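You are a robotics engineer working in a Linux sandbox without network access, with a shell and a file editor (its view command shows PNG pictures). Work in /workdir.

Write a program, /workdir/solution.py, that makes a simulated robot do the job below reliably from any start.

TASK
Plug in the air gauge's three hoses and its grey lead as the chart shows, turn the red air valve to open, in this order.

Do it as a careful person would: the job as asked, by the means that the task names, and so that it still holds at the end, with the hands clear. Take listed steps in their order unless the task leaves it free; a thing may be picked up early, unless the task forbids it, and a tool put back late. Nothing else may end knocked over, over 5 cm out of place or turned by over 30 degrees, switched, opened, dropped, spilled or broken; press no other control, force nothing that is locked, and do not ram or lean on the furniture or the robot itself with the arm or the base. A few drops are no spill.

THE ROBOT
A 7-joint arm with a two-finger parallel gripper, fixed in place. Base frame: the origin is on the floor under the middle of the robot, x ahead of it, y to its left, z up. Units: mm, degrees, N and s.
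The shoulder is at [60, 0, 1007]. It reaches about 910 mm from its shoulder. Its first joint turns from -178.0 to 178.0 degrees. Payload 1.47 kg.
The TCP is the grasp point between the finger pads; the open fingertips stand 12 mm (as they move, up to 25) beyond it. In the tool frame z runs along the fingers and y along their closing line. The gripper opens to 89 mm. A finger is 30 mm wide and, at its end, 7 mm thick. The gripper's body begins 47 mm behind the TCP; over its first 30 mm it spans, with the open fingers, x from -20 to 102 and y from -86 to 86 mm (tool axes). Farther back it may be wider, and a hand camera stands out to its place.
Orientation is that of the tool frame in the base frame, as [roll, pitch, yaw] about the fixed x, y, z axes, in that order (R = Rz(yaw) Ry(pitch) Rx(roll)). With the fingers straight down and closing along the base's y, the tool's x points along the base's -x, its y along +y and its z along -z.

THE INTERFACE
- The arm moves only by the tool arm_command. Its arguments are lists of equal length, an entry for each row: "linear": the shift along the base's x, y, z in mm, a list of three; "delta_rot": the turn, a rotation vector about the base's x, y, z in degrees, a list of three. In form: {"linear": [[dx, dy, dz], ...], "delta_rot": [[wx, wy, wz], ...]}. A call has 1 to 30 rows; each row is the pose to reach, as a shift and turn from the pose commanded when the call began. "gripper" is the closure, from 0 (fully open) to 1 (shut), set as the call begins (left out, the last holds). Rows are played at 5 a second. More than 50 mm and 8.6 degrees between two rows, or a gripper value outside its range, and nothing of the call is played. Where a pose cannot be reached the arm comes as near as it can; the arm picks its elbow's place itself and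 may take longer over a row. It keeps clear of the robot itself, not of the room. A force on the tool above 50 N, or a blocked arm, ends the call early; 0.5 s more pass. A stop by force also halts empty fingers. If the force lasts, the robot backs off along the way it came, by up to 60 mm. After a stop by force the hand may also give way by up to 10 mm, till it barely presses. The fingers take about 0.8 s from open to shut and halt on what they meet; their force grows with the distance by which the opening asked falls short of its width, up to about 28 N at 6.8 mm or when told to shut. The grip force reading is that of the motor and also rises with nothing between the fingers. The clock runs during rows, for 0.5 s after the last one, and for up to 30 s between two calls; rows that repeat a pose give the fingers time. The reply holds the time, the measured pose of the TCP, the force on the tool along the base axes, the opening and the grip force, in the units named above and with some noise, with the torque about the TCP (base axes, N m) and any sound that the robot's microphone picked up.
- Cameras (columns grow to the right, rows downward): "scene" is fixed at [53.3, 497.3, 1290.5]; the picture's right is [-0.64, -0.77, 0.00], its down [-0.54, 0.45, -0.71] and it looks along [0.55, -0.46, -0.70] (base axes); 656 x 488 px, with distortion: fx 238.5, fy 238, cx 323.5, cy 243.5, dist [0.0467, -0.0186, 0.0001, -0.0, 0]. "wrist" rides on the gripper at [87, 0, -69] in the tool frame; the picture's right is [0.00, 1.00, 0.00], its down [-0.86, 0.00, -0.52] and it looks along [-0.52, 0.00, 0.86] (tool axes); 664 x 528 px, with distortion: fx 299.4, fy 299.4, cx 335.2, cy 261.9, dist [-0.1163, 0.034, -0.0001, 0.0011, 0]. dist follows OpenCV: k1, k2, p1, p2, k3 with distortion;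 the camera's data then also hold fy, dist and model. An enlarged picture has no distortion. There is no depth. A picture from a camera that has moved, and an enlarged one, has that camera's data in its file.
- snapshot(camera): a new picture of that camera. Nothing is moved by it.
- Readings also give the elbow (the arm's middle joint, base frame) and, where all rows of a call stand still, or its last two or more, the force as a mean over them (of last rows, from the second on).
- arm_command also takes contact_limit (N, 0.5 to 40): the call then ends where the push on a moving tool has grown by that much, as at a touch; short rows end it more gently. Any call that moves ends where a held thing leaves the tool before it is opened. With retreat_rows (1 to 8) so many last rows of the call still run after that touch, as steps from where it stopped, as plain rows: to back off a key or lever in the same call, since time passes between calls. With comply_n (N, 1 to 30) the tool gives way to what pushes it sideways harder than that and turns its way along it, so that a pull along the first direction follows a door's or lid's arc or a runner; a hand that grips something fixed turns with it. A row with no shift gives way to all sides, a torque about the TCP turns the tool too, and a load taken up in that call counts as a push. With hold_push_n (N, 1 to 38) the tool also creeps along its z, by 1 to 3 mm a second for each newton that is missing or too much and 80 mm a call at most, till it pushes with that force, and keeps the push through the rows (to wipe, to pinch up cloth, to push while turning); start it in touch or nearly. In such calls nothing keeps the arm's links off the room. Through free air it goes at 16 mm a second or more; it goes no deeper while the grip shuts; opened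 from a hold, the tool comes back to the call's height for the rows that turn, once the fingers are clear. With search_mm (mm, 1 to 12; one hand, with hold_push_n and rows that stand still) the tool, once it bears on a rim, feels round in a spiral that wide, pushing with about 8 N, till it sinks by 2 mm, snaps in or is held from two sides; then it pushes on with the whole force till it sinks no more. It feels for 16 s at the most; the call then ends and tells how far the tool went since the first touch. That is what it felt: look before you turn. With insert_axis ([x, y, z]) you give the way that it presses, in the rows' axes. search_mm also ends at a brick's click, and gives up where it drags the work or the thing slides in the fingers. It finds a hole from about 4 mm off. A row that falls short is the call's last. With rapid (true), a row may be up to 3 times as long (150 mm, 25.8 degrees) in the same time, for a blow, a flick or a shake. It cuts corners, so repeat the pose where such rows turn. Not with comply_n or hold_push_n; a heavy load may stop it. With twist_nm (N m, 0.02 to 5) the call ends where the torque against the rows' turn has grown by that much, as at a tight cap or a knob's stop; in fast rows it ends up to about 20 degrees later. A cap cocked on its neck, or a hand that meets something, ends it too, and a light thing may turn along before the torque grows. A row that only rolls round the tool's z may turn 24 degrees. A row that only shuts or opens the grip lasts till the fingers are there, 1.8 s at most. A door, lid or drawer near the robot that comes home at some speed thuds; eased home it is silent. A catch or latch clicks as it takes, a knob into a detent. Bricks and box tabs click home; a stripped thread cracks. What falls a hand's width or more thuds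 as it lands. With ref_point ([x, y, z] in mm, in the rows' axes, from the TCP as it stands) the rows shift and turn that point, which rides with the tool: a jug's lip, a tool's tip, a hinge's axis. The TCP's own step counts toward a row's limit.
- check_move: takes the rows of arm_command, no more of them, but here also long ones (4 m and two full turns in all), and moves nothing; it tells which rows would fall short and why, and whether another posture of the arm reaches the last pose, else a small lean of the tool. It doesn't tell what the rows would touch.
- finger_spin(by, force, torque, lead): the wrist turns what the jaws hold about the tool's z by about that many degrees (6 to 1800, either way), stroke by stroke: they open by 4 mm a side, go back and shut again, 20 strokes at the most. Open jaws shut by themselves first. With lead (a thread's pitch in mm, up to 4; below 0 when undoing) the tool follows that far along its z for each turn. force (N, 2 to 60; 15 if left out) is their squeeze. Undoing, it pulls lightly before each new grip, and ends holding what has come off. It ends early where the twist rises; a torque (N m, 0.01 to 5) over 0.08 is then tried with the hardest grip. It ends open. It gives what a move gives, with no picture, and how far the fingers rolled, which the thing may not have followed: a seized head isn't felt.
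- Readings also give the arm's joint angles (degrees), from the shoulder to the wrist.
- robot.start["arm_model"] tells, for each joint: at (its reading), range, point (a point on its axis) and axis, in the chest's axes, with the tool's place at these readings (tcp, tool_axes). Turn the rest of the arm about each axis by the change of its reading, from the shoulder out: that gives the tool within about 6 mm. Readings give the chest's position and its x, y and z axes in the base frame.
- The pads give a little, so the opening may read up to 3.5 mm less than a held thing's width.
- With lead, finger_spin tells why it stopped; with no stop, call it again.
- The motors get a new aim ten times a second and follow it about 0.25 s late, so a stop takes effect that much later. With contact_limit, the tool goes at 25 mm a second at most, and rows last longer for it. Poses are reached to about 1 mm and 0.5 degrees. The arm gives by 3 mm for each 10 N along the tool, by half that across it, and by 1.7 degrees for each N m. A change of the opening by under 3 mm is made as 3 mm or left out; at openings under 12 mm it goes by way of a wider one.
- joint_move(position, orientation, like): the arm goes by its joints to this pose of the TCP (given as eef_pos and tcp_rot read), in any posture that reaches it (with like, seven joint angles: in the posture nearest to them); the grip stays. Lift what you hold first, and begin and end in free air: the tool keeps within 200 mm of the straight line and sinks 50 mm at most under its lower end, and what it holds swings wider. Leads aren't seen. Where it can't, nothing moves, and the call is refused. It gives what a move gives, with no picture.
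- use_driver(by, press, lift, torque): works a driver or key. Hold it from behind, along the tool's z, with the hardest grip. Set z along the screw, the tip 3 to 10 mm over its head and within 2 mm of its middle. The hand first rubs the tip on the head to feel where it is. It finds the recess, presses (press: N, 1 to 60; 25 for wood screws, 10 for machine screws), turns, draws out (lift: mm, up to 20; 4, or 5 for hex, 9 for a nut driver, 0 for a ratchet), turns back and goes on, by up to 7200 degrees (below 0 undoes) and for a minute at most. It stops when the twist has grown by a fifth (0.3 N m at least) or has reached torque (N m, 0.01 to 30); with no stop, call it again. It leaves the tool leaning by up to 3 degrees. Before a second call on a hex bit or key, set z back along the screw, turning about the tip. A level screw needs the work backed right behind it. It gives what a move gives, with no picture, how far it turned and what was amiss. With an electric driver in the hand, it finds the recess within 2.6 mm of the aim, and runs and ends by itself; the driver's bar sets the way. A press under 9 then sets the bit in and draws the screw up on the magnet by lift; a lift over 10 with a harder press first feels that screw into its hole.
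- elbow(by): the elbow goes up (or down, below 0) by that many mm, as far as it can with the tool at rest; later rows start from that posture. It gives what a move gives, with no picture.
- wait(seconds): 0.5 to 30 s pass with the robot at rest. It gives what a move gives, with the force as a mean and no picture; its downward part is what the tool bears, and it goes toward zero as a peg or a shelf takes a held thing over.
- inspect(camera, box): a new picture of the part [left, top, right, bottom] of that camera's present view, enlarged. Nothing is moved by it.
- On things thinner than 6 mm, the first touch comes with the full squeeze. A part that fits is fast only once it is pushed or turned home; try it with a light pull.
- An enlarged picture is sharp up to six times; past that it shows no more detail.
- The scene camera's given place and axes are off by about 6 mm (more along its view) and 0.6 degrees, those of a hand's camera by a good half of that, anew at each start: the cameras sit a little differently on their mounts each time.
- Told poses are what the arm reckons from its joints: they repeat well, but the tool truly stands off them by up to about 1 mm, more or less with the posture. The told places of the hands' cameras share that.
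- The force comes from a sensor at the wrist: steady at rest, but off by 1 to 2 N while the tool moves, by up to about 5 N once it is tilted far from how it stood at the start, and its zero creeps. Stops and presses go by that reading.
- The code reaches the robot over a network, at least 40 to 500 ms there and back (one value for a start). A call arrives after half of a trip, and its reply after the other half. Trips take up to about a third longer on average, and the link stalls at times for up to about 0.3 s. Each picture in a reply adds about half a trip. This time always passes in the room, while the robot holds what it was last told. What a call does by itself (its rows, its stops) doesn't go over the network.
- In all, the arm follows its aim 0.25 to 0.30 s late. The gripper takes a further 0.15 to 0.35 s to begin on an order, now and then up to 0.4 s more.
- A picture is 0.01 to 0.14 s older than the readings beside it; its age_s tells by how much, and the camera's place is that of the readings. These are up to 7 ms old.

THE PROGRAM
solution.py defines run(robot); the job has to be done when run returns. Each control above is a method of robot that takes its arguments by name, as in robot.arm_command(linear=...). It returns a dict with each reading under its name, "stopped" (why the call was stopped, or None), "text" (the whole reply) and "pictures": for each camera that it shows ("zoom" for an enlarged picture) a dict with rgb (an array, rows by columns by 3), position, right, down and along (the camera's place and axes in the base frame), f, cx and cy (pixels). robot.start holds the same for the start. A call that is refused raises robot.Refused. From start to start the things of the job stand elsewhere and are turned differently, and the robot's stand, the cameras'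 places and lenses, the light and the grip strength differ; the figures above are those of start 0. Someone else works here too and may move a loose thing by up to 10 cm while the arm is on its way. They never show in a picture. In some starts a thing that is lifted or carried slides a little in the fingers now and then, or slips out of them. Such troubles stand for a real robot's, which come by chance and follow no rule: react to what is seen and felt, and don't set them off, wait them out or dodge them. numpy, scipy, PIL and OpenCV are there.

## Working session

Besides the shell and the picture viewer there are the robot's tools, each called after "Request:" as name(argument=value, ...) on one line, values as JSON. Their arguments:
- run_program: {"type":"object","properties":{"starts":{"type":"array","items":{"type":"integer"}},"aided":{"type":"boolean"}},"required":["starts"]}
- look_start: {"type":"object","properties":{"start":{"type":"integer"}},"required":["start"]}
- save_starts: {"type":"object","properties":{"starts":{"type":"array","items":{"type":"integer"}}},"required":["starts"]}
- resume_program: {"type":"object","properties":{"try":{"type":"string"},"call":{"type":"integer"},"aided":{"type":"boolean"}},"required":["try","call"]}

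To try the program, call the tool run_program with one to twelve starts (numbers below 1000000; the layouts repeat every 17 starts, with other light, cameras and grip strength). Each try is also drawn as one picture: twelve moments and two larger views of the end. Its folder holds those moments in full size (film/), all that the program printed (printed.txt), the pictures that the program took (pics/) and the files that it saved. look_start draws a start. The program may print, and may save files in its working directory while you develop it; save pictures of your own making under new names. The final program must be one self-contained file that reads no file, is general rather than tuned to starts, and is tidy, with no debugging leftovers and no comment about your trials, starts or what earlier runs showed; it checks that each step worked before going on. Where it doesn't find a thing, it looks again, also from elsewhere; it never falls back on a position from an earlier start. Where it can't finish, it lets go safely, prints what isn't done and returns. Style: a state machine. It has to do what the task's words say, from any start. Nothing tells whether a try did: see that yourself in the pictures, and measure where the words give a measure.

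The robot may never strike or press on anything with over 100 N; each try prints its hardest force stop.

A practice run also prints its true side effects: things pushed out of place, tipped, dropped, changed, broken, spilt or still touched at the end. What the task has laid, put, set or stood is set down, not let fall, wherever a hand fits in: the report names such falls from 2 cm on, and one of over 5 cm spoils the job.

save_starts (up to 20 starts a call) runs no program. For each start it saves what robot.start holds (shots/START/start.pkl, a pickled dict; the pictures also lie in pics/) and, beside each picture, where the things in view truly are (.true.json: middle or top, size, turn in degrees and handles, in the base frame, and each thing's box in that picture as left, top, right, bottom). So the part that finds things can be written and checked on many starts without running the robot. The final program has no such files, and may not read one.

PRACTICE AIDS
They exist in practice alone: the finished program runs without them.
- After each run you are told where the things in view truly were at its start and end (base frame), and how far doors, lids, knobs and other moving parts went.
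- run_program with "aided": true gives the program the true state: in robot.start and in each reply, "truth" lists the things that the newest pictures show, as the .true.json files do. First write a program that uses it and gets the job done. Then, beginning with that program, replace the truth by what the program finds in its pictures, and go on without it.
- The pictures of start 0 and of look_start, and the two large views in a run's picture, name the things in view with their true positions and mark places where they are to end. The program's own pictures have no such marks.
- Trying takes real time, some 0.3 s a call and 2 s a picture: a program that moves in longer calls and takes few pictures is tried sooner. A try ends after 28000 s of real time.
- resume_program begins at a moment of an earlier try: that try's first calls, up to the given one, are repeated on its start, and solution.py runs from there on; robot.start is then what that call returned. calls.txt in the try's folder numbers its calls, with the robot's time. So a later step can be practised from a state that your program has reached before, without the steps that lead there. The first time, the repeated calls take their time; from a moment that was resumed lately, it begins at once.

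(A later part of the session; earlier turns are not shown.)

```bash
cd /workdir; ls runs/002_start1 runs/002_start1/pics; cut -c1-700 runs/002_start1/printed.txt | head -30; cat runs/002_start1/calls.txt | cut -c1-200
```

```text
runs/002_start1:
calls.txt
film
film.png
pics
printed.txt
solution.py

runs/002_start1/pics:
000_scene.json
000_scene.png
000_wrist.json
000_wrist.png
002_wrist.json
002_wrist.png
004_wrist.json
004_wrist.png
005_zoom.json
005_zoom.png
008_wrist.json
008_wrist.png
009_zoom.json
009_zoom.png
012_wrist.json
012_wrist.png
013_zoom.json
013_zoom.png
016_wrist.json
016_wrist.png
018_zoom.json
018_zoom.png
022_wrist.json
022_wrist.png
dict_keys(['stopped', 'text', 't', 'eef_pos', 'tcp_rot', 'wrist_force', 'torque', 'width', 'grasp_force', 'joint angles', 'elbow', 'chest position', 'chest axes', 'truth', 'pictures', 'arm_model'])
go [ 400 -190  950] -> t: 2.3 | eef_pos: [399.7, -189.8, 949.8] | tcp_rot: [180.0, -0.1, -180.0] | wrist_force: [0.2, 0.4, 0.2] | torque: [-0.05, 0.02, 0.01] | width: 88.8 | grasp_force: 0.1 | joint angles: [-47.4, -14.8, 17.1, 134.6, 4.9, 59.8, 146.7] | elbow: [53.0, 30.1, 1302.9] | joints allow a turn about the tool's z of: [30.0, -330.0] | chest position: [-0.0, -0.1, 1007.2] | chest axes: [[1.0, 0.0, 0.0], [0.0, 1.0, -0.0001], [0.0, 0.0001, 1.0]] []
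taken dict_keys(['stopped', 'text', 'taken', 'truth', 'pictures'])
go [ 420 -170  830] -> t: 4.3 | eef_pos: [420.3, -170.8, 830.3] | tcp_rot: [179.9, 15.1, -179.9] | wrist_force: [-0.1, 0.0, 0.1] | torque: [0.0, 0.0, 0.0] | width: 88.8 | grasp_force: 0.0 | joint angles: [-40.6, -5.8, 15.2, 153.4, 24.1, 20.1, 132.9] | elbow: [85.0, -3.0, 1304.0] | joints allow a turn about the tool's z of: [40.0, -310.0] | chest position: [-0.0, -0.2, 1007.2] | chest axes: [[1.0, 0.0, 0.0], [0.0, 1.0, 0.0], [0.0, 0.0, 1.0]] []
2.40 times; it has an f, cx and cy of its own {'position': array([ 318.8, -171.3,  873.7]), 'right': array([-2.1e-03,  1.0e+00,  2.0e-04]), 'down': array([0.6894, 0.0014, 0.7244]), 'along': array([ 0.7244,  0.0016, -0.6894]), 'f': 717.9, 'cx': 346.1, 'cy': 279.3, 'age_s': 0.023, 'rgb': (524, 664, 3)}
go [420   0 830] -> t: 6.9 | eef_pos: [419.8, 0.7, 830.2] | tcp_rot: [-179.8, 15.1, 179.9] | wrist_force: [0.2, 0.0, -0.2] | torque: [0.01, 0.02, 0.0] | width: 88.8 | grasp_force: 0.1 | joint angles: [-29.9, -16.0, 35.6, 162.3, 25.7, 17.3, 162.3] | elbow: [41.0, 46.1, 1300.0] | joints allow a turn about the tool's z of: [40.0, -360.0] | chest position: [-0.0, -0.2, 1007.2] | chest axes: [[1.0, 0.0, 0.0], [0.0, 1.0, 0.0], [0.0, 0.0, 1.0]] []
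go [ 420 -380  830] -> t: 10.6 | eef_pos: [419.9, -380.8, 829.1] | tcp_rot: [179.7, 15.0, 180.0] | wrist_force: [-0.2, 0.0, 0.0] | torque: [0.0, -0.02, -0.01] | width: 88.8 | grasp_force: 0.1 | joint angles: [-54.6, 16.2, 5.4, 124.2, 19.4, 31.6, 114.5] | elbow: [139.9, -105.1, 1273.9] | joints allow a turn about the tool's z of: [70.0, -340.0] | chest position: [-0.0, -0.2, 1007.2] | chest axes: [[1.0, 0.0, 0.0], [0.0, 1.0, 0.0], [0.0, 0.0, 1.0]] []
go [ 450 -250  830] -> t: 13.6 | eef_pos: [449.7, -249.7, 831.1] | tcp_rot: [-179.8, -0.3, -135.0] | wrist_force: [0.3, -0.2, 0.1] | torque: [0.03, 0.05, -0.01] | width: 88.8 | grasp_force: 0.0 | joint angles: [-41.7, 10.4, 9.2, 128.9, -3.1, 40.8, 104.7] | elbow: [143.1, -63.0, 1285.9] | joints allow a turn about the tool's z of: [70.0, -320.0] | chest position: [-0.0, -0.2, 1007.2] | chest axes: [[1.0, 0.0, 0.0], [0.0, 1.0, 0.0], [0.0, 0.0, 1.0]] []
go [ 455 -245  800] -> t: 15.6 | eef_pos: [455.3, -245.1, 799.7] | tcp_rot: [-179.8, 0.0, -89.9] | wrist_force: [0.3, 0.2, 0.2] | torque: [-0.02, 0.05, 0.0] | width: 88.8 | grasp_force: 0.0 | joint angles: [-45.0, 14.9, 13.1, 129.4, -5.5, 36.1, 62.0] | elbow: [157.1, -79.9, 1277.0] | joints allow a turn about the tool's z of: [120.0, -270.0] | chest position: [-0.0, -0.2, 1007.2] | chest axes: [[1.0, 0.0, 0.0], [0.0, 1.0, 0.0], [0.0, 0.0, 1.0]] []
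go [ 455 -245  900] -> t: 17.9 | eef_pos: [454.8, -244.1, 900.4] | tcp_rot: [-180.0, 0.2, -90.1] | wrist_force: [0.2, 0.1, 0.2] | torque: [-0.01, 0.05, 0.0] | width: 88.8 | grasp_force: 0.0 | joint angles: [-45.0, 3.7, 13.3, 124.3, -0.8, 52.2, 59.0] | elbow: [117.9, -41.0, 1296.0] | joints allow a turn about the tool's z of: [110.0, -230.0] | chest position: [-0.1, -0.2, 1007.2] | chest axes: [[1.0, 0.0, 0.0001], [0.0, 1.0, 0.0], [-0.0001, 0.0, 1.0]] []
go [590  26 920] -> t: 21.5 | eef_pos: [591.1, 25.5, 920.0] | tcp_rot: [179.9, 0.1, -179.9] | wrist_force: [0.2, 0.5, 0.0] | torque: [-0.07, 0.03, 0.0] | width: 88.8 | grasp_force: 0.0 | joint angles: [33.5, 16.8, -33.9, 106.9, 10.8, 59.4, 175.1] | elbow: [181.1, 44.9, 1275.0] | joints allow a turn about the tool's z of: [0.0, -360.0] | chest position: [-0.0, -0.1, 1007.2] | chest axes: [[1.0, 0.0001, 0.0], [-0.0001, 1.0, 0.0], [0.0, 0.0, 1.0]] []
{'stopped': None, 'text': 'would fall short: row 2 (row 2: joint 7 at its end (1 is at the shoulder); short by 142.0 mm and 0.0 degrees; no clear posture reaches the last pose from here)', 'would fall short': 'row 2 (row 2: joint 7 at its end (1 is at the shoulder); short by 142.0 mm and 0.0 degrees; no clear posture reaches the last pose from here)', 'truth': [{'name': 'blue hose', 'centre': [370.0, -171.0, 743.0], 'corners': [[360.0, 39.0, 747.0], [380.0, -381.0, 747.0], [380.0, -381.0, 747.0], [360.0, 39.0, 747.0]], 'top_z': 747.0}, {'name': 'blue hose plug', 'centre': [359.0, 63.0, 747.0], 'size': [17.0, 14.0, 52.0], 'yaw': 3.0, 'tilt': 90, 'foot_top_z': [740.0, 754.0]}, {'name': 'blue h
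1 2.3 s arm_command
2 2.6 s snapshot
3 4.3 s arm_command
4 4.6 s snapshot
5 5.0 s inspect
6 6.9 s arm_command
7 7.2 s snapshot
8 7.7 s inspect
9 10.6 s arm_command
10 10.9 s snapshot
11 11.4 s inspect
12 13.6 s arm_command
13 15.6 s arm_command
14 15.9 s snapshot
15 16.4 s inspect
16 17.9 s arm_command
17 21.5 s arm_command
18 21.8 s snapshot
19 22.2 s check_move
```

```bash
cd /workdir; cat > dev/mont.py <<'EOF'
import sys,cv2,numpy as np
def mont(fs,out,cols=3,w=660,h=525,label=True):
    ims=[]
    for f in fs:
        im=cv2.imread(f) if isinstance(f,str) else f
        s=min(w/im.shape[1],h/im.shape[0]); im=cv2.resize(im,None,fx=s,fy=s,interpolation=cv2.INTER_AREA if s<1 else cv2.INTER_CUBIC)
        c=np.zeros((h,w,3),np.uint8); c[:min(h,im.shape[0]),:min(w,im.shape[1])]=im[:h,:w]
        if label and isinstance(f,str): cv2.putText(c,f.split('/')[-1][:-4],(4,14),0,0.5,(255,0,255),1)
        ims.append(c)
    while len(ims)%cols: ims.append(ims[0]*0)
    cv2.imwrite(out,np.vstack([np.hstack(ims[i:i+cols]) for i in range(0,len(ims),cols)]))
if __name__=='__main__':
    cols=int(sys.argv[1]); w=int(sys.argv[2]); mont(sys.argv[3:],'/tmp/m.png',cols,w,int(w*0.795))
EOF
cd runs/002_start1/pics; python3 ../../../dev/mont.py 3 660 004_wrist.png 005_zoom.png 009_zoom.png 013_zoom.png 016_wrist.png 018_zoom.png 022_wrist.png 002_wrist.png 008_wrist.png
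```

```text
(no output)
```

View /tmp/m.png

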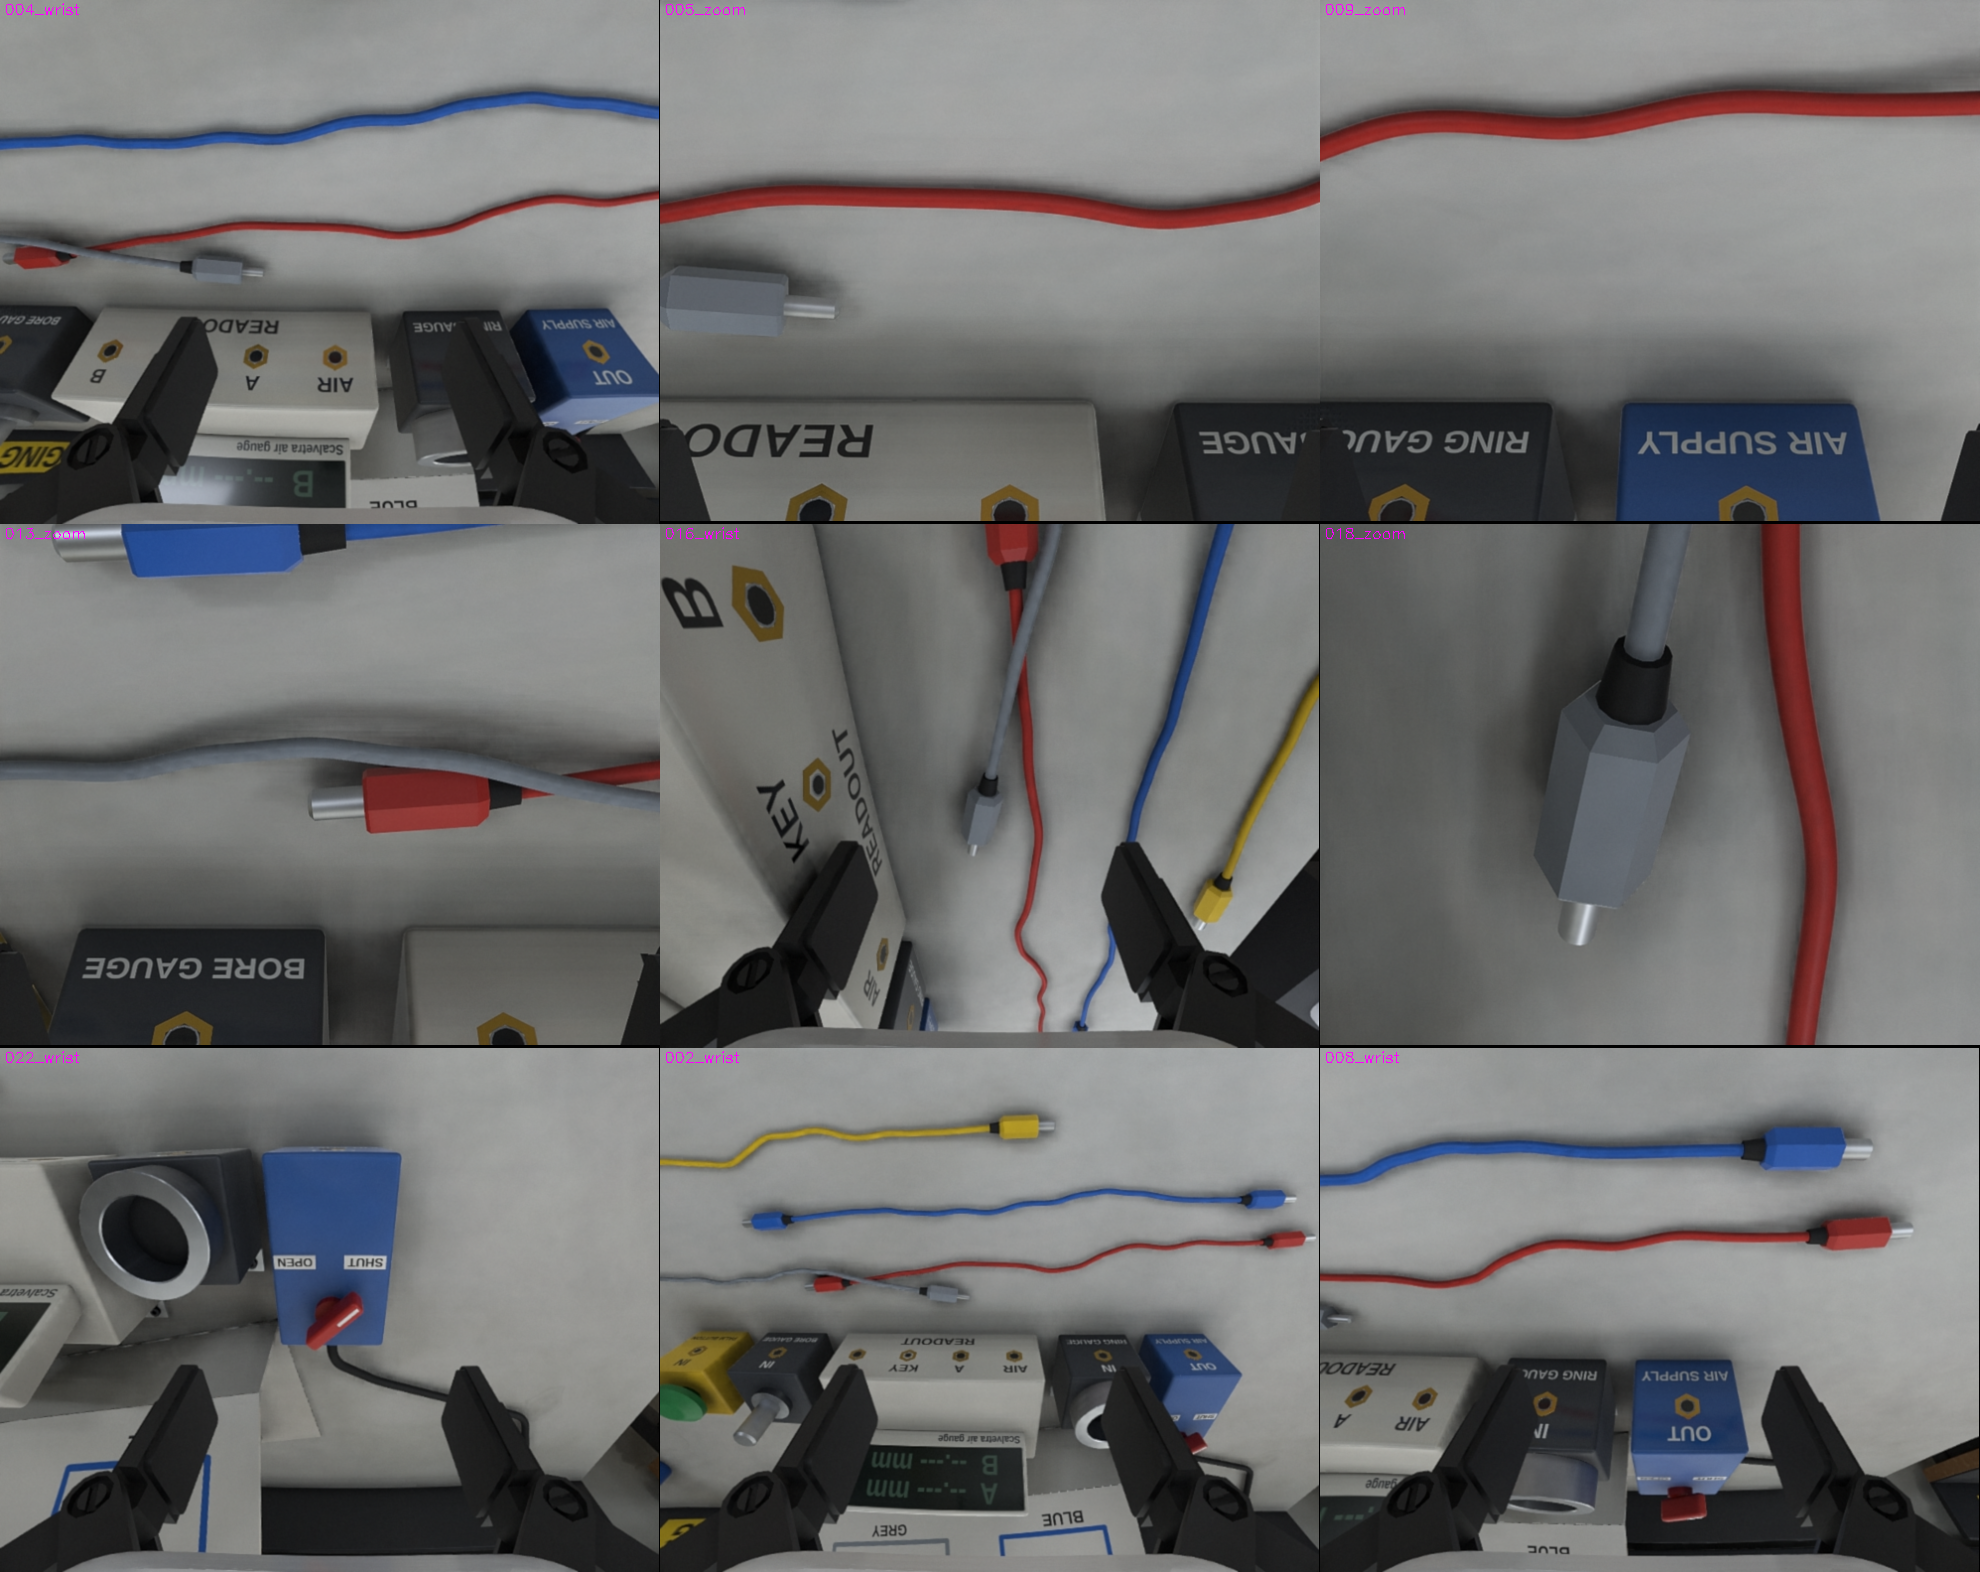

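```bash
cd /workdir; cat > dev/cam.py <<'EOF'
import json,cv2,numpy as np
def load(p):
    p=p[:-4] if p.endswith('.png') else p
    d=json.load(open(p+'.json'))
    for k in ['position','right','down','along']: d[k]=np.array(d[k],float)
    d['rgb']=cv2.imread(p+'.png')[:,:,::-1].copy()
    return d
def K(d): return np.array([[d['f'],0,d['cx']],[0,d.get('fy',d['f']),d['cy']],[0,0,1.]])
def Rm(d): return np.array([d['right'],d['down'],d['along']])
def ray(d,uv):
    uv=np.array(uv,float).reshape(-1,1,2)
    n=cv2.undistortPointsIter(uv,K(d),np.array(d.get('dist',[0]*5),float),None,None,(3,50,1e-9)).reshape(-1,2)
    r=np.c_[n,np.ones(len(n))]@Rm(d); return r/np.linalg.norm(r,axis=1)[:,None]
def proj(d,P):
    c=(np.array(P,float).reshape(-1,3)-d['position'])@Rm(d).T
    return cv2.projectPoints(c,np.zeros(3),np.zeros(3),K(d),np.array(d.get('dist',[0]*5),float))[0].reshape(-1,2)
def onplane(d,uv,ax,v):
    r=ray(d,uv); t=(v-d['position'][ax])/r[:,ax]; return d['position']+r*t[:,None]
def tri(obs):
    A=np.zeros((3,3));b=np.zeros(3)
    for d,uv in obs:
        r=ray(d,uv)[0];M=np.eye(3)-np.outer(r,r);A+=M;b+=M@d['position']
    P=np.linalg.solve(A,b); return P,[np.round(proj(d,P)[0]-uv,1).tolist() for d,uv in obs]
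def rect(d,o,u,v,w,h,res):
    gu,gv=np.meshgrid(np.arange(w)*res,np.arange(h)*res)
    P=np.array(o)+gu[...,None]*np.array(u)+gv[...,None]*np.array(v)
    m=proj(d,P.reshape(-1,3)).reshape(h,w,2).astype(np.float32)
    return cv2.remap(d['rgb'],m[...,0],m[...,1],cv2.INTER_CUBIC)
EOF
cat > /tmp/t.py <<'EOF'
import sys; sys.path.insert(0,'dev')
from cam import *
R='runs/002_start1/pics/'
D={k:load(R+k+'_wrist') for k in ['000','002','004','008','012','016','022']}
def socks(d):
    hsv=cv2.cvtColor(d['rgb'],cv2.COLOR_RGB2HSV)
    m=((hsv[...,0]>12)&(hsv[...,0]<24)&(hsv[...,1]>110)&(hsv[...,2]>60)).astype(np.uint8)
    cs,h=cv2.findContours(m,cv2.RETR_CCOMP,cv2.CHAIN_APPROX_NONE)
    out=[]
    for c,hh in zip(cs,h[0]):
        if hh[3]>=0 and cv2.contourArea(c)>10:
            M=cv2.moments(c); out.append((round(M['m10']/M['m00'],1),round(M['m01']/M['m00'],1),M['m00']))
    return out
for k,d in D.items():
    s=socks(d); print(k,s)
    if s: print(np.round(onplane(d,[x[:2] for x in s],0,510),1))
EOF
python3 /tmp/t.py
```

```text
000 []
002 [(54.6, 361.7, 26.0), (47.9, 323.4, 13.0), (17.4, 321.6, 18.0), (20.8, 317.0, 12.0), (37.4, 304.3, 16.5), (22.0, 301.1, 11.0), (26.4, 299.6, 12.5), (37.3, 295.7, 10.5), (32.4, 295.5, 13.0)]
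[[ 510.  -435.4  861.3]
 [ 510.  -483.3  814.3]
 [ 510.  -519.   812.4]
 [ 510.  -522.1  805.5]
 [ 510.  -522.6  784.6]
 [ 510.  -546.5  779.4]
 [ 510.  -543.8  776.6]
 [ 510.  -537.1  769.3]
 [ 510.  -543.6  769. ]]
004 [(337.2, 359.8, 208.5), (257.6, 358.6, 220.0), (599.8, 354.1, 163.0), (110.6, 353.2, 179.5)]
[[ 510.  -169.6  783.5]
 [ 510.  -224.1  783.2]
 [ 510.    21.7  784.3]
 [ 510.  -333.1  783. ]]
008 [(369.7, 360.6, 212.5), (225.8, 358.2, 184.5), (105.3, 353.0, 174.0), (38.8, 350.4, 168.5)]
[[ 510.    22.8  783.8]
 [ 510.   -76.4  783.2]
 [ 510.  -168.1  782.8]
 [ 510.  -222.5  782.6]]
012 [(103.9, 410.5, 11.0), (98.3, 410.2, 16.0), (119.4, 405.2, 18.5), (403.1, 361.1, 207.0), (268.5, 360.7, 207.0), (553.1, 356.7, 177.5), (622.0, 354.5, 170.5), (134.1, 368.2, 15.5), (113.0, 371.1, 23.5), (132.9, 356.0, 94.5)]
[[ 510.  -528.7  821. ]
 [ 510.  -532.5  821. ]
 [ 510.  -519.8  817.3]
 [ 510.  -335.1  784. ]
 [ 510.  -426.8  783.6]
 [ 510.  -225.7  784.4]
 [ 510.  -171.3  784.7]
 [ 510.  -520.8  792.2]
 [ 510.  -535.5  794.9]
 [ 510.  -525.8  783.1]]
016 [(572.5, 349.9, 30.0), (577.9, 333.4, 17.5), (614.5, 256.7, 29.0), (158.1, 262.4, 472.5), (625.3, 232.7, 11.5), (634.2, 212.3, 23.0), (645.9, 183.7, 29.0), (100.6, 81.5, 1120.5)]
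[[ 510.  -383.1  913. ]
 [ 510.  -378.7  913.9]
 [ 510.  -359.5  915.2]
 [ 510.  -286.7  793.3]
 [ 510.  -354.5  915.6]
 [ 510.  -350.5  916. ]
 [ 510.  -345.4  916.7]
 [ 510.  -335.6  793.1]]Traceback (most recent call last):
  File "/tmp/t.py", line 15, in <module>
    s=socks(d); print(k,s)
  File "/tmp/t.py", line 10, in socks
    for c,hh in zip(cs,h[0]):
                       ~^^^
TypeError: 'NoneType' object is not subscriptable
```

```bash
cd /workdir; cat > /tmp/t.py <<'EOF'
import sys; sys.path.insert(0,'dev')
from cam import *
from mont import mont
R='runs/002_start1/pics/'
D={k:load(R+k+'_wrist') for k in ['000','002','004','008','012','016','022']}
print('OUT',tri([(D['004'],(599.8,354.1)),(D['008'],(369.7,360.6))]))
print('AIR',tri([(D['004'],(337.2,359.8)),(D['008'],(105.3,353.0)),(D['012'],(622,354.5))]))
print('A',tri([(D['004'],(257.6,358.6)),(D['008'],(38.8,350.4)),(D['012'],(553.1,356.7))]))
print('B',tri([(D['004'],(110.6,353.2)),(D['012'],(403.1,361.1))]))
print('B',tri([(D['004'],(110.6,353.2)),(D['012'],(403.1,361.1)),(D['016'],(100.6,81.5))]))
ims=[rect(D[k],[512,70,870],[0,-1,0],[0,0,-1],1950,420,1/3) for k in ['002','004','008','012']]
cv2.imwrite('/tmp/m.png',np.vstack(ims)[:,:,::-1])
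EOF
python3 /tmp/t.py
```

```text
OUT (array([511.0589625 ,  22.87810207, 783.56082378]), [[-0.1, -0.3], [0.0, 0.4]])
AIR (array([ 511.52996652, -169.35791588,  782.92040926]), [[0.4, 0.2], [-0.5, 1.2], [-0.6, -1.3]])
A (array([ 511.62182716, -224.28183019,  782.63247456]), [[0.3, 0.2], [-0.7, 1.0], [-0.4, -1.2]])
B (array([ 511.87146518, -334.54937226,  782.57519661]), [[-0.1, 0.6], [-0.0, -0.7]])
B (array([ 515.18060818, -335.42992662,  782.12416218]), [[1.5, 2.1], [-2.2, 0.8], [10.7, 2.0]])
```

View /tmp/m.png

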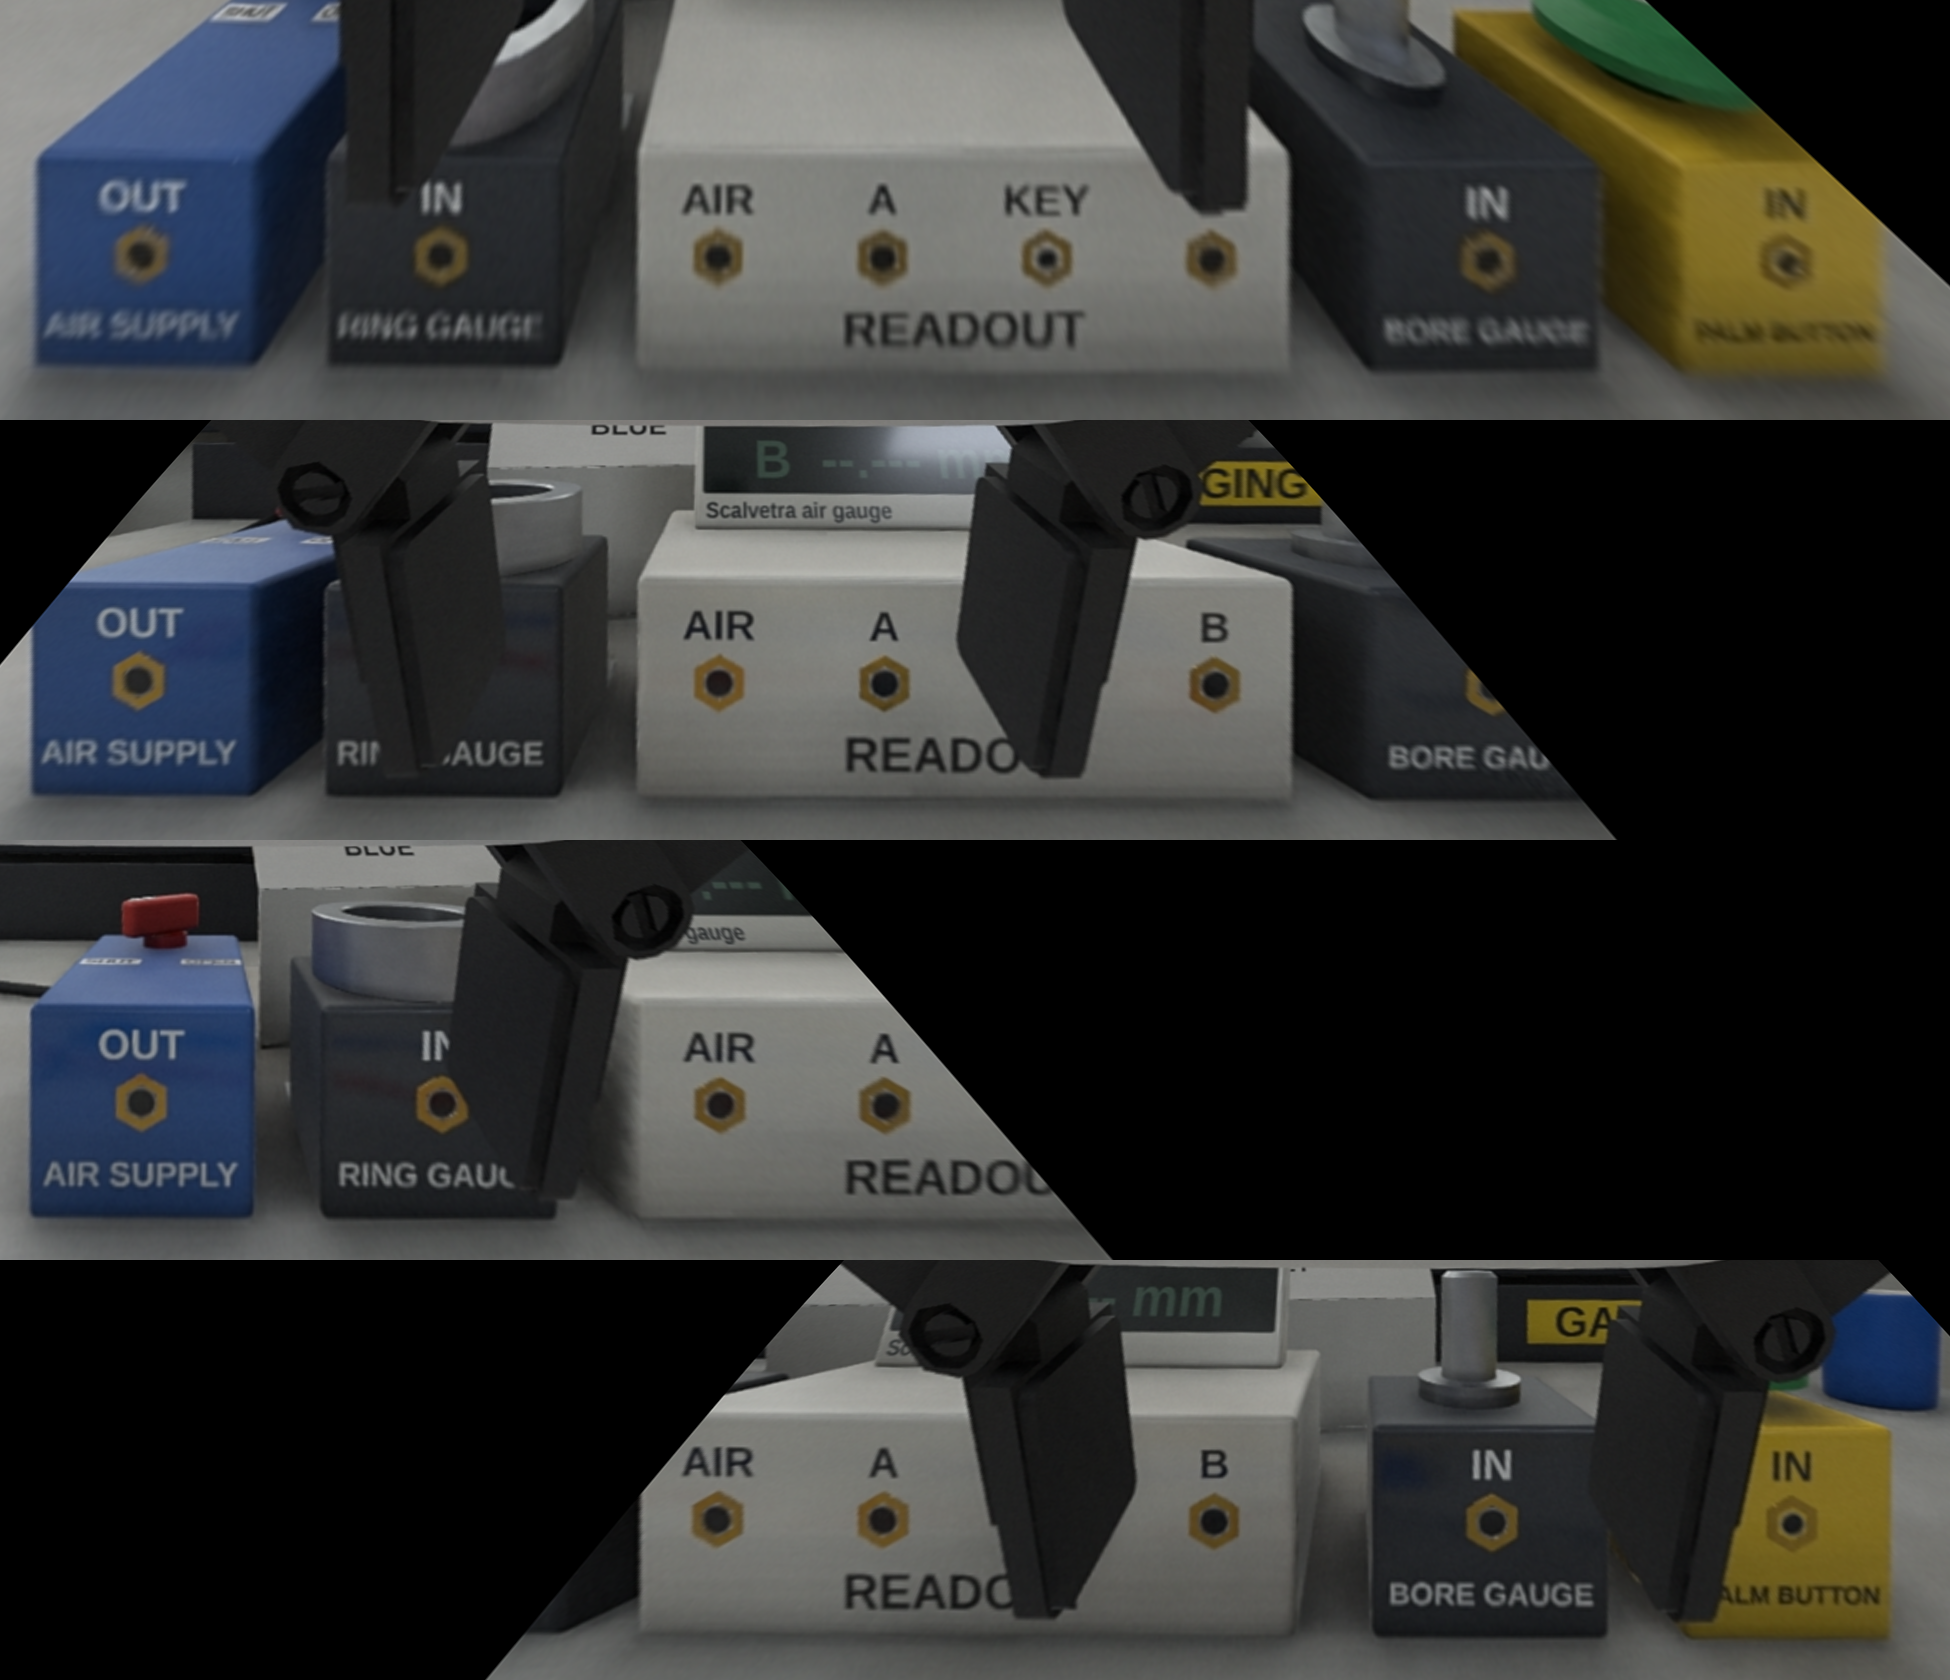

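```bash
cd /workdir; cat > dev/base0.py <<'EOF'
import numpy as np, cv2, math, pickle
from scipy.spatial.transform import Rotation as Rot
def rotm(r): return Rot.from_euler('xyz', r, degrees=True).as_matrix()
def tool(yaw, pitch=0, roll=0):
    return (Rot.from_euler('z', yaw, degrees=True)*Rot.from_euler('y', -pitch, degrees=True)*Rot.from_euler('x', roll, degrees=True)).as_matrix()@np.diag([-1.,1,-1])
def short(r):
    return ' | '.join(l for l in r['text'].split('\n') if not l.startswith(('chest','elbow','joints allow')))
class A:
    def __init__(s, robot): s.r=robot; s.last=robot.start; s.cp=s.p; s.cR=s.R; s.truth=robot.start.get('truth')
    @property
    def p(s): return np.array(s.last['eef_pos'],float)
    @property
    def R(s): return rotm(s.last['tcp_rot'])
    def go(s,p=None,R=None,step=40,hold=0,w=None,**k):
        R=s.cR if R is None else R
        p=s.cp if p is None else np.array(p,float)
        d=p-s.cp; wv=Rot.from_matrix(R@s.cR.T).as_rotvec(degrees=True)
        n=int(max(1,np.ceil(np.linalg.norm(d)/step),np.ceil(np.linalg.norm(wv)/8)))
        n=min(n,30-hold)
        fr=[(i+1)/n for i in range(n)]+[1]*hold
        if w is not None: k['gripper']=float(np.clip(1-w/89,0,1))
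        s.last=s.r.arm_command(linear=[(d*f).tolist() for f in fr],delta_rot=[(wv*f).tolist() for f in fr],**k)
        s.cp,s.cR=p,R
        if s.last['stopped'] or 'hold_push_n' in k or 'comply_n' in k: s.cp=s.p
        print('go',np.round(p,1),k,'->',short(s.last))
        return s.last
    def by(s,d,**k): return s.go(s.cp+np.array(d,float),**k)
    def wait(s,t=0.5):
        s.last=s.r.wait(seconds=t); print('wait',short(s.last))
    def snap(s,cam='wrist',box=None):
        r=s.r.snapshot(camera=cam) if box is None else s.r.inspect(camera=cam,box=box)
        s.truth=r.get('truth'); return r
    def show(s,name):
        for t in s.truth or []:
            if name in t['name']: print('   T',t)
EOF
cat dev/base0.py > solution.py; cat >> solution.py <<'EOF'
def run(robot):
    a=A(robot)
    a.go([330,-100,950],tool(45))
    a.go([359,63,850],tool(93),w=30)
    a.wait(); a.wait(1)
    a.go([359,60,790],hold=1)
    a.snap(); a.snap(box=[255,290,415,450])
    a.by([0,0,-35],contact_limit=4,step=5)
    a.wait()
    a.by([0,0,0])
    a.by([0,0,1.5])
    a.snap(box=[255,290,415,450])
    a.go(w=0,hold=3)
    a.snap(box=[255,290,415,450]); a.show('blue hose plug')
    a.by([0,0,40])
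    a.snap();a.snap(box=[255,290,415,450]); a.show('blue hose plug')
    a.go([450,25,800],tool(0))
    a.snap();a.snap(box=[255,290,415,450]); a.show('blue hose plug')
    a.go([475,25.5,796.5])
    a.snap();a.snap(box=[255,290,415,450]); a.show('blue hose plug')
    a.by([25,0,0],contact_limit=4,step=3)
    a.snap(box=[255,290,415,450]); a.show('blue hose plug')
    a.go(hold=10,hold_push_n=20,search_mm=5,insert_axis=[1,0,0])
    a.snap(box=[255,290,415,450]); a.show('blue hose plug')
    a.wait()
    a.by([-3,0,0],step=1,hold=2)
    a.by([-2,0,0],step=1,hold=2)
    a.snap(box=[255,290,415,450]); a.show('blue hose plug')
    a.go(w=30,hold=3)
    a.by([0,0,60])
    a.snap(); a.snap('scene'); a.show('blue hose plug')
EOF
```

```text
(no output)
```

Request:
run_program(starts=[1], aided=true)

```text
start 1: the program ran to its end; ended at 45 s after 35 calls; force stops 0; side effects: none; picture: runs/003_start1/film.png
truly, at the start (base frame, mm): blue hose middle [370.0, -171.0, 743.0]; blue hose plug middle [359.0, 63.0, 747.0], turned 3.0 degrees; blue hose plug middle [381.0, -405.0, 747.0], turned 3.0 degrees; red hose middle [424.0, -129.0, 743.0]; red hose plug middle [397.0, 103.0, 747.0], turned 6.0 degrees; red hose plug middle [449.0, -362.0, 747.0], turned 6.0 degrees; yellow hose middle [319.0, -400.0, 743.0]; yellow hose plug middle [309.0, -166.0, 747.0], turned 2.0 degrees; yellow hose plug middle [329.0, -634.0, 747.0], turned 2.0 degrees; grey lead middle [443.0, -470.0, 745.0]; grey lead plug middle [460.0, -239.0, 748.0], turned -12.0 degrees; grey lead plug middle [445.0, -704.0, 747.0], turned 1.0 degrees; red air valve middle [612.0, 26.0, 825.0], turned to 0.0 degrees (shut 0.0, open 90.0)
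truly, at the end (base frame, mm): blue hose middle [376.0, -128.0, 750.0]; blue hose plug middle [495.0, 24.0, 779.0], turned -89.0 degrees; blue hose plug middle [372.0, -353.0, 747.0], turned 11.0 degrees; red hose middle [424.0, -129.0, 743.0]; red hose plug middle [397.0, 103.0, 747.0], turned 6.0 degrees; red hose plug middle [449.0, -362.0, 747.0], turned 6.0 degrees; yellow hose middle [319.0, -400.0, 743.0]; yellow hose plug middle [309.0, -166.0, 747.0], turned 2.0 degrees; yellow hose plug middle [329.0, -634.0, 747.0], turned 2.0 degrees; grey lead middle [443.0, -470.0, 745.0]; grey lead plug middle [460.0, -239.0, 748.0], turned -12.0 degrees; grey lead plug middle [445.0, -704.0, 747.0], turned 1.0 degrees; red air valve middle [612.0, 26.0, 825.0], turned to 0.0 degrees (shut 0.0, open 90.0); connection chart middle [802.0, -215.0, 918.0], turned -78.0 degrees
truly, parts that move: red air valve turns from 0 (shut) to 90 (open) degrees: 0 at the start, 0 to 0 on the way, 0 at the end
he first touch: [10.6, -0.2, 4.3] | stopped in row 11: it sank and bears again, or is held from two sides; the commanded pose is now the measured one
   T {'name': 'blue hose plug', 'centre': [499.0, 25.0, 781.0], 'size': [17.0, 14.0, 52.0], 'yaw': -90.0, 'tilt': 88, 'foot_top_z': [773.0, 789.0]}
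   T {'name': 'blue hose plug', 'centre': [372.0, -353.0, 747.0], 'size': [17.0, 14.0, 52.0], 'yaw': 11.0, 'tilt': 90, 'foot_top_z': [740.0, 754.0]}
wait t: 37.2 | eef_pos: [496.8, 25.4, 799.8] | tcp_rot: [179.7, -2.3, -179.8] | wrist_force: [-0.5, 0.1, -0.1] | mean force: [-0.58, 0.06, -0.09] | torque: [-0.03, -0.04, 0.01] | width: 16.3 | grasp_force: 28.2 | joint angles: [-104.1, -41.6, 104.2, 129.3, 52.3, 55.3, 146.0]
go [493.9  25.4 799.8] {} -> t: 39.0 | eef_pos: [494.9, 25.5, 799.9] | tcp_rot: [179.7, -2.2, -179.8] | wrist_force: [2.6, -0.3, -0.7] | mean force: [2.56, -0.24, -0.86] | torque: [-0.04, -0.04, 0.01] | width: 16.3 | grasp_force: 28.1 | joint angles: [-103.7, -41.5, 103.9, 129.7, 52.4, 55.1, 146.0]
go [491.9  25.4 799.8] {} -> t: 40.6 | eef_pos: [492.8, 25.4, 800.0] | tcp_rot: [179.7, -2.3, -179.8] | wrist_force: [3.0, -0.1, -0.6] | mean force: [3.02, -0.15, -0.63] | torque: [-0.06, -0.04, 0.01] | width: 16.3 | grasp_force: 28.1 | joint angles: [-103.2, -41.3, 103.6, 130.1, 52.3, 55.0, 146.0]
   T {'name': 'blue hose plug', 'centre': [495.0, 25.0, 781.0], 'size': [17.0, 14.0, 52.0], 'yaw': -90.0, 'tilt': 88, 'foot_top_z': [773.0, 789.0]}
   T {'name': 'blue hose plug', 'centre': [372.0, -353.0, 747.0], 'size': [17.0, 14.0, 52.0], 'yaw': 11.0, 'tilt': 90, 'foot_top_z': [740.0, 754.0]}
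go [491.9  25.4 799.8] {'gripper': 0.6629213483146068} -> t: 43.0 | eef_pos: [491.8, 25.2, 799.8] | tcp_rot: [179.7, -2.2, -179.8] | wrist_force: [0.0, 0.1, 0.0] | mean force: [0.65, 0.17, -0.09] | torque: [-0.01, 0.0, 0.01] | width: 30.0 | grasp_force: 0.1 | joint angles: [-103.0, -41.3, 103.5, 130.3, 52.3, 54.9, 145.9]
go [491.9  25.4 859.8] {} -> t: 44.2 | eef_pos: [491.3, 25.5, 859.1] | tcp_rot: [179.7, -2.2, -179.8] | wrist_force: [0.0, 0.5, -0.2] | torque: [-0.06, 0.01, 0.01] | width: 30.0 | grasp_force: 0.0 | joint angles: [-95.1, -38.7, 91.8, 128.7, 45.4, 61.8, 149.5]
   T {'name': 'blue hose plug', 'centre': [495.0, 24.0, 779.0], 'size': [17.0, 14.0, 52.0], 'yaw': -89.0, 'tilt': 93, 'foot_top_z': [770.0, 787.0]}
   T {'name': 'blue hose plug', 'centre': [372.0, -353.0, 747.0], 'size': [17.0, 14.0, 52.0], 'yaw': 11.0, 'tilt': 90, 'foot_top_z': [740.0, 754.0]}
```

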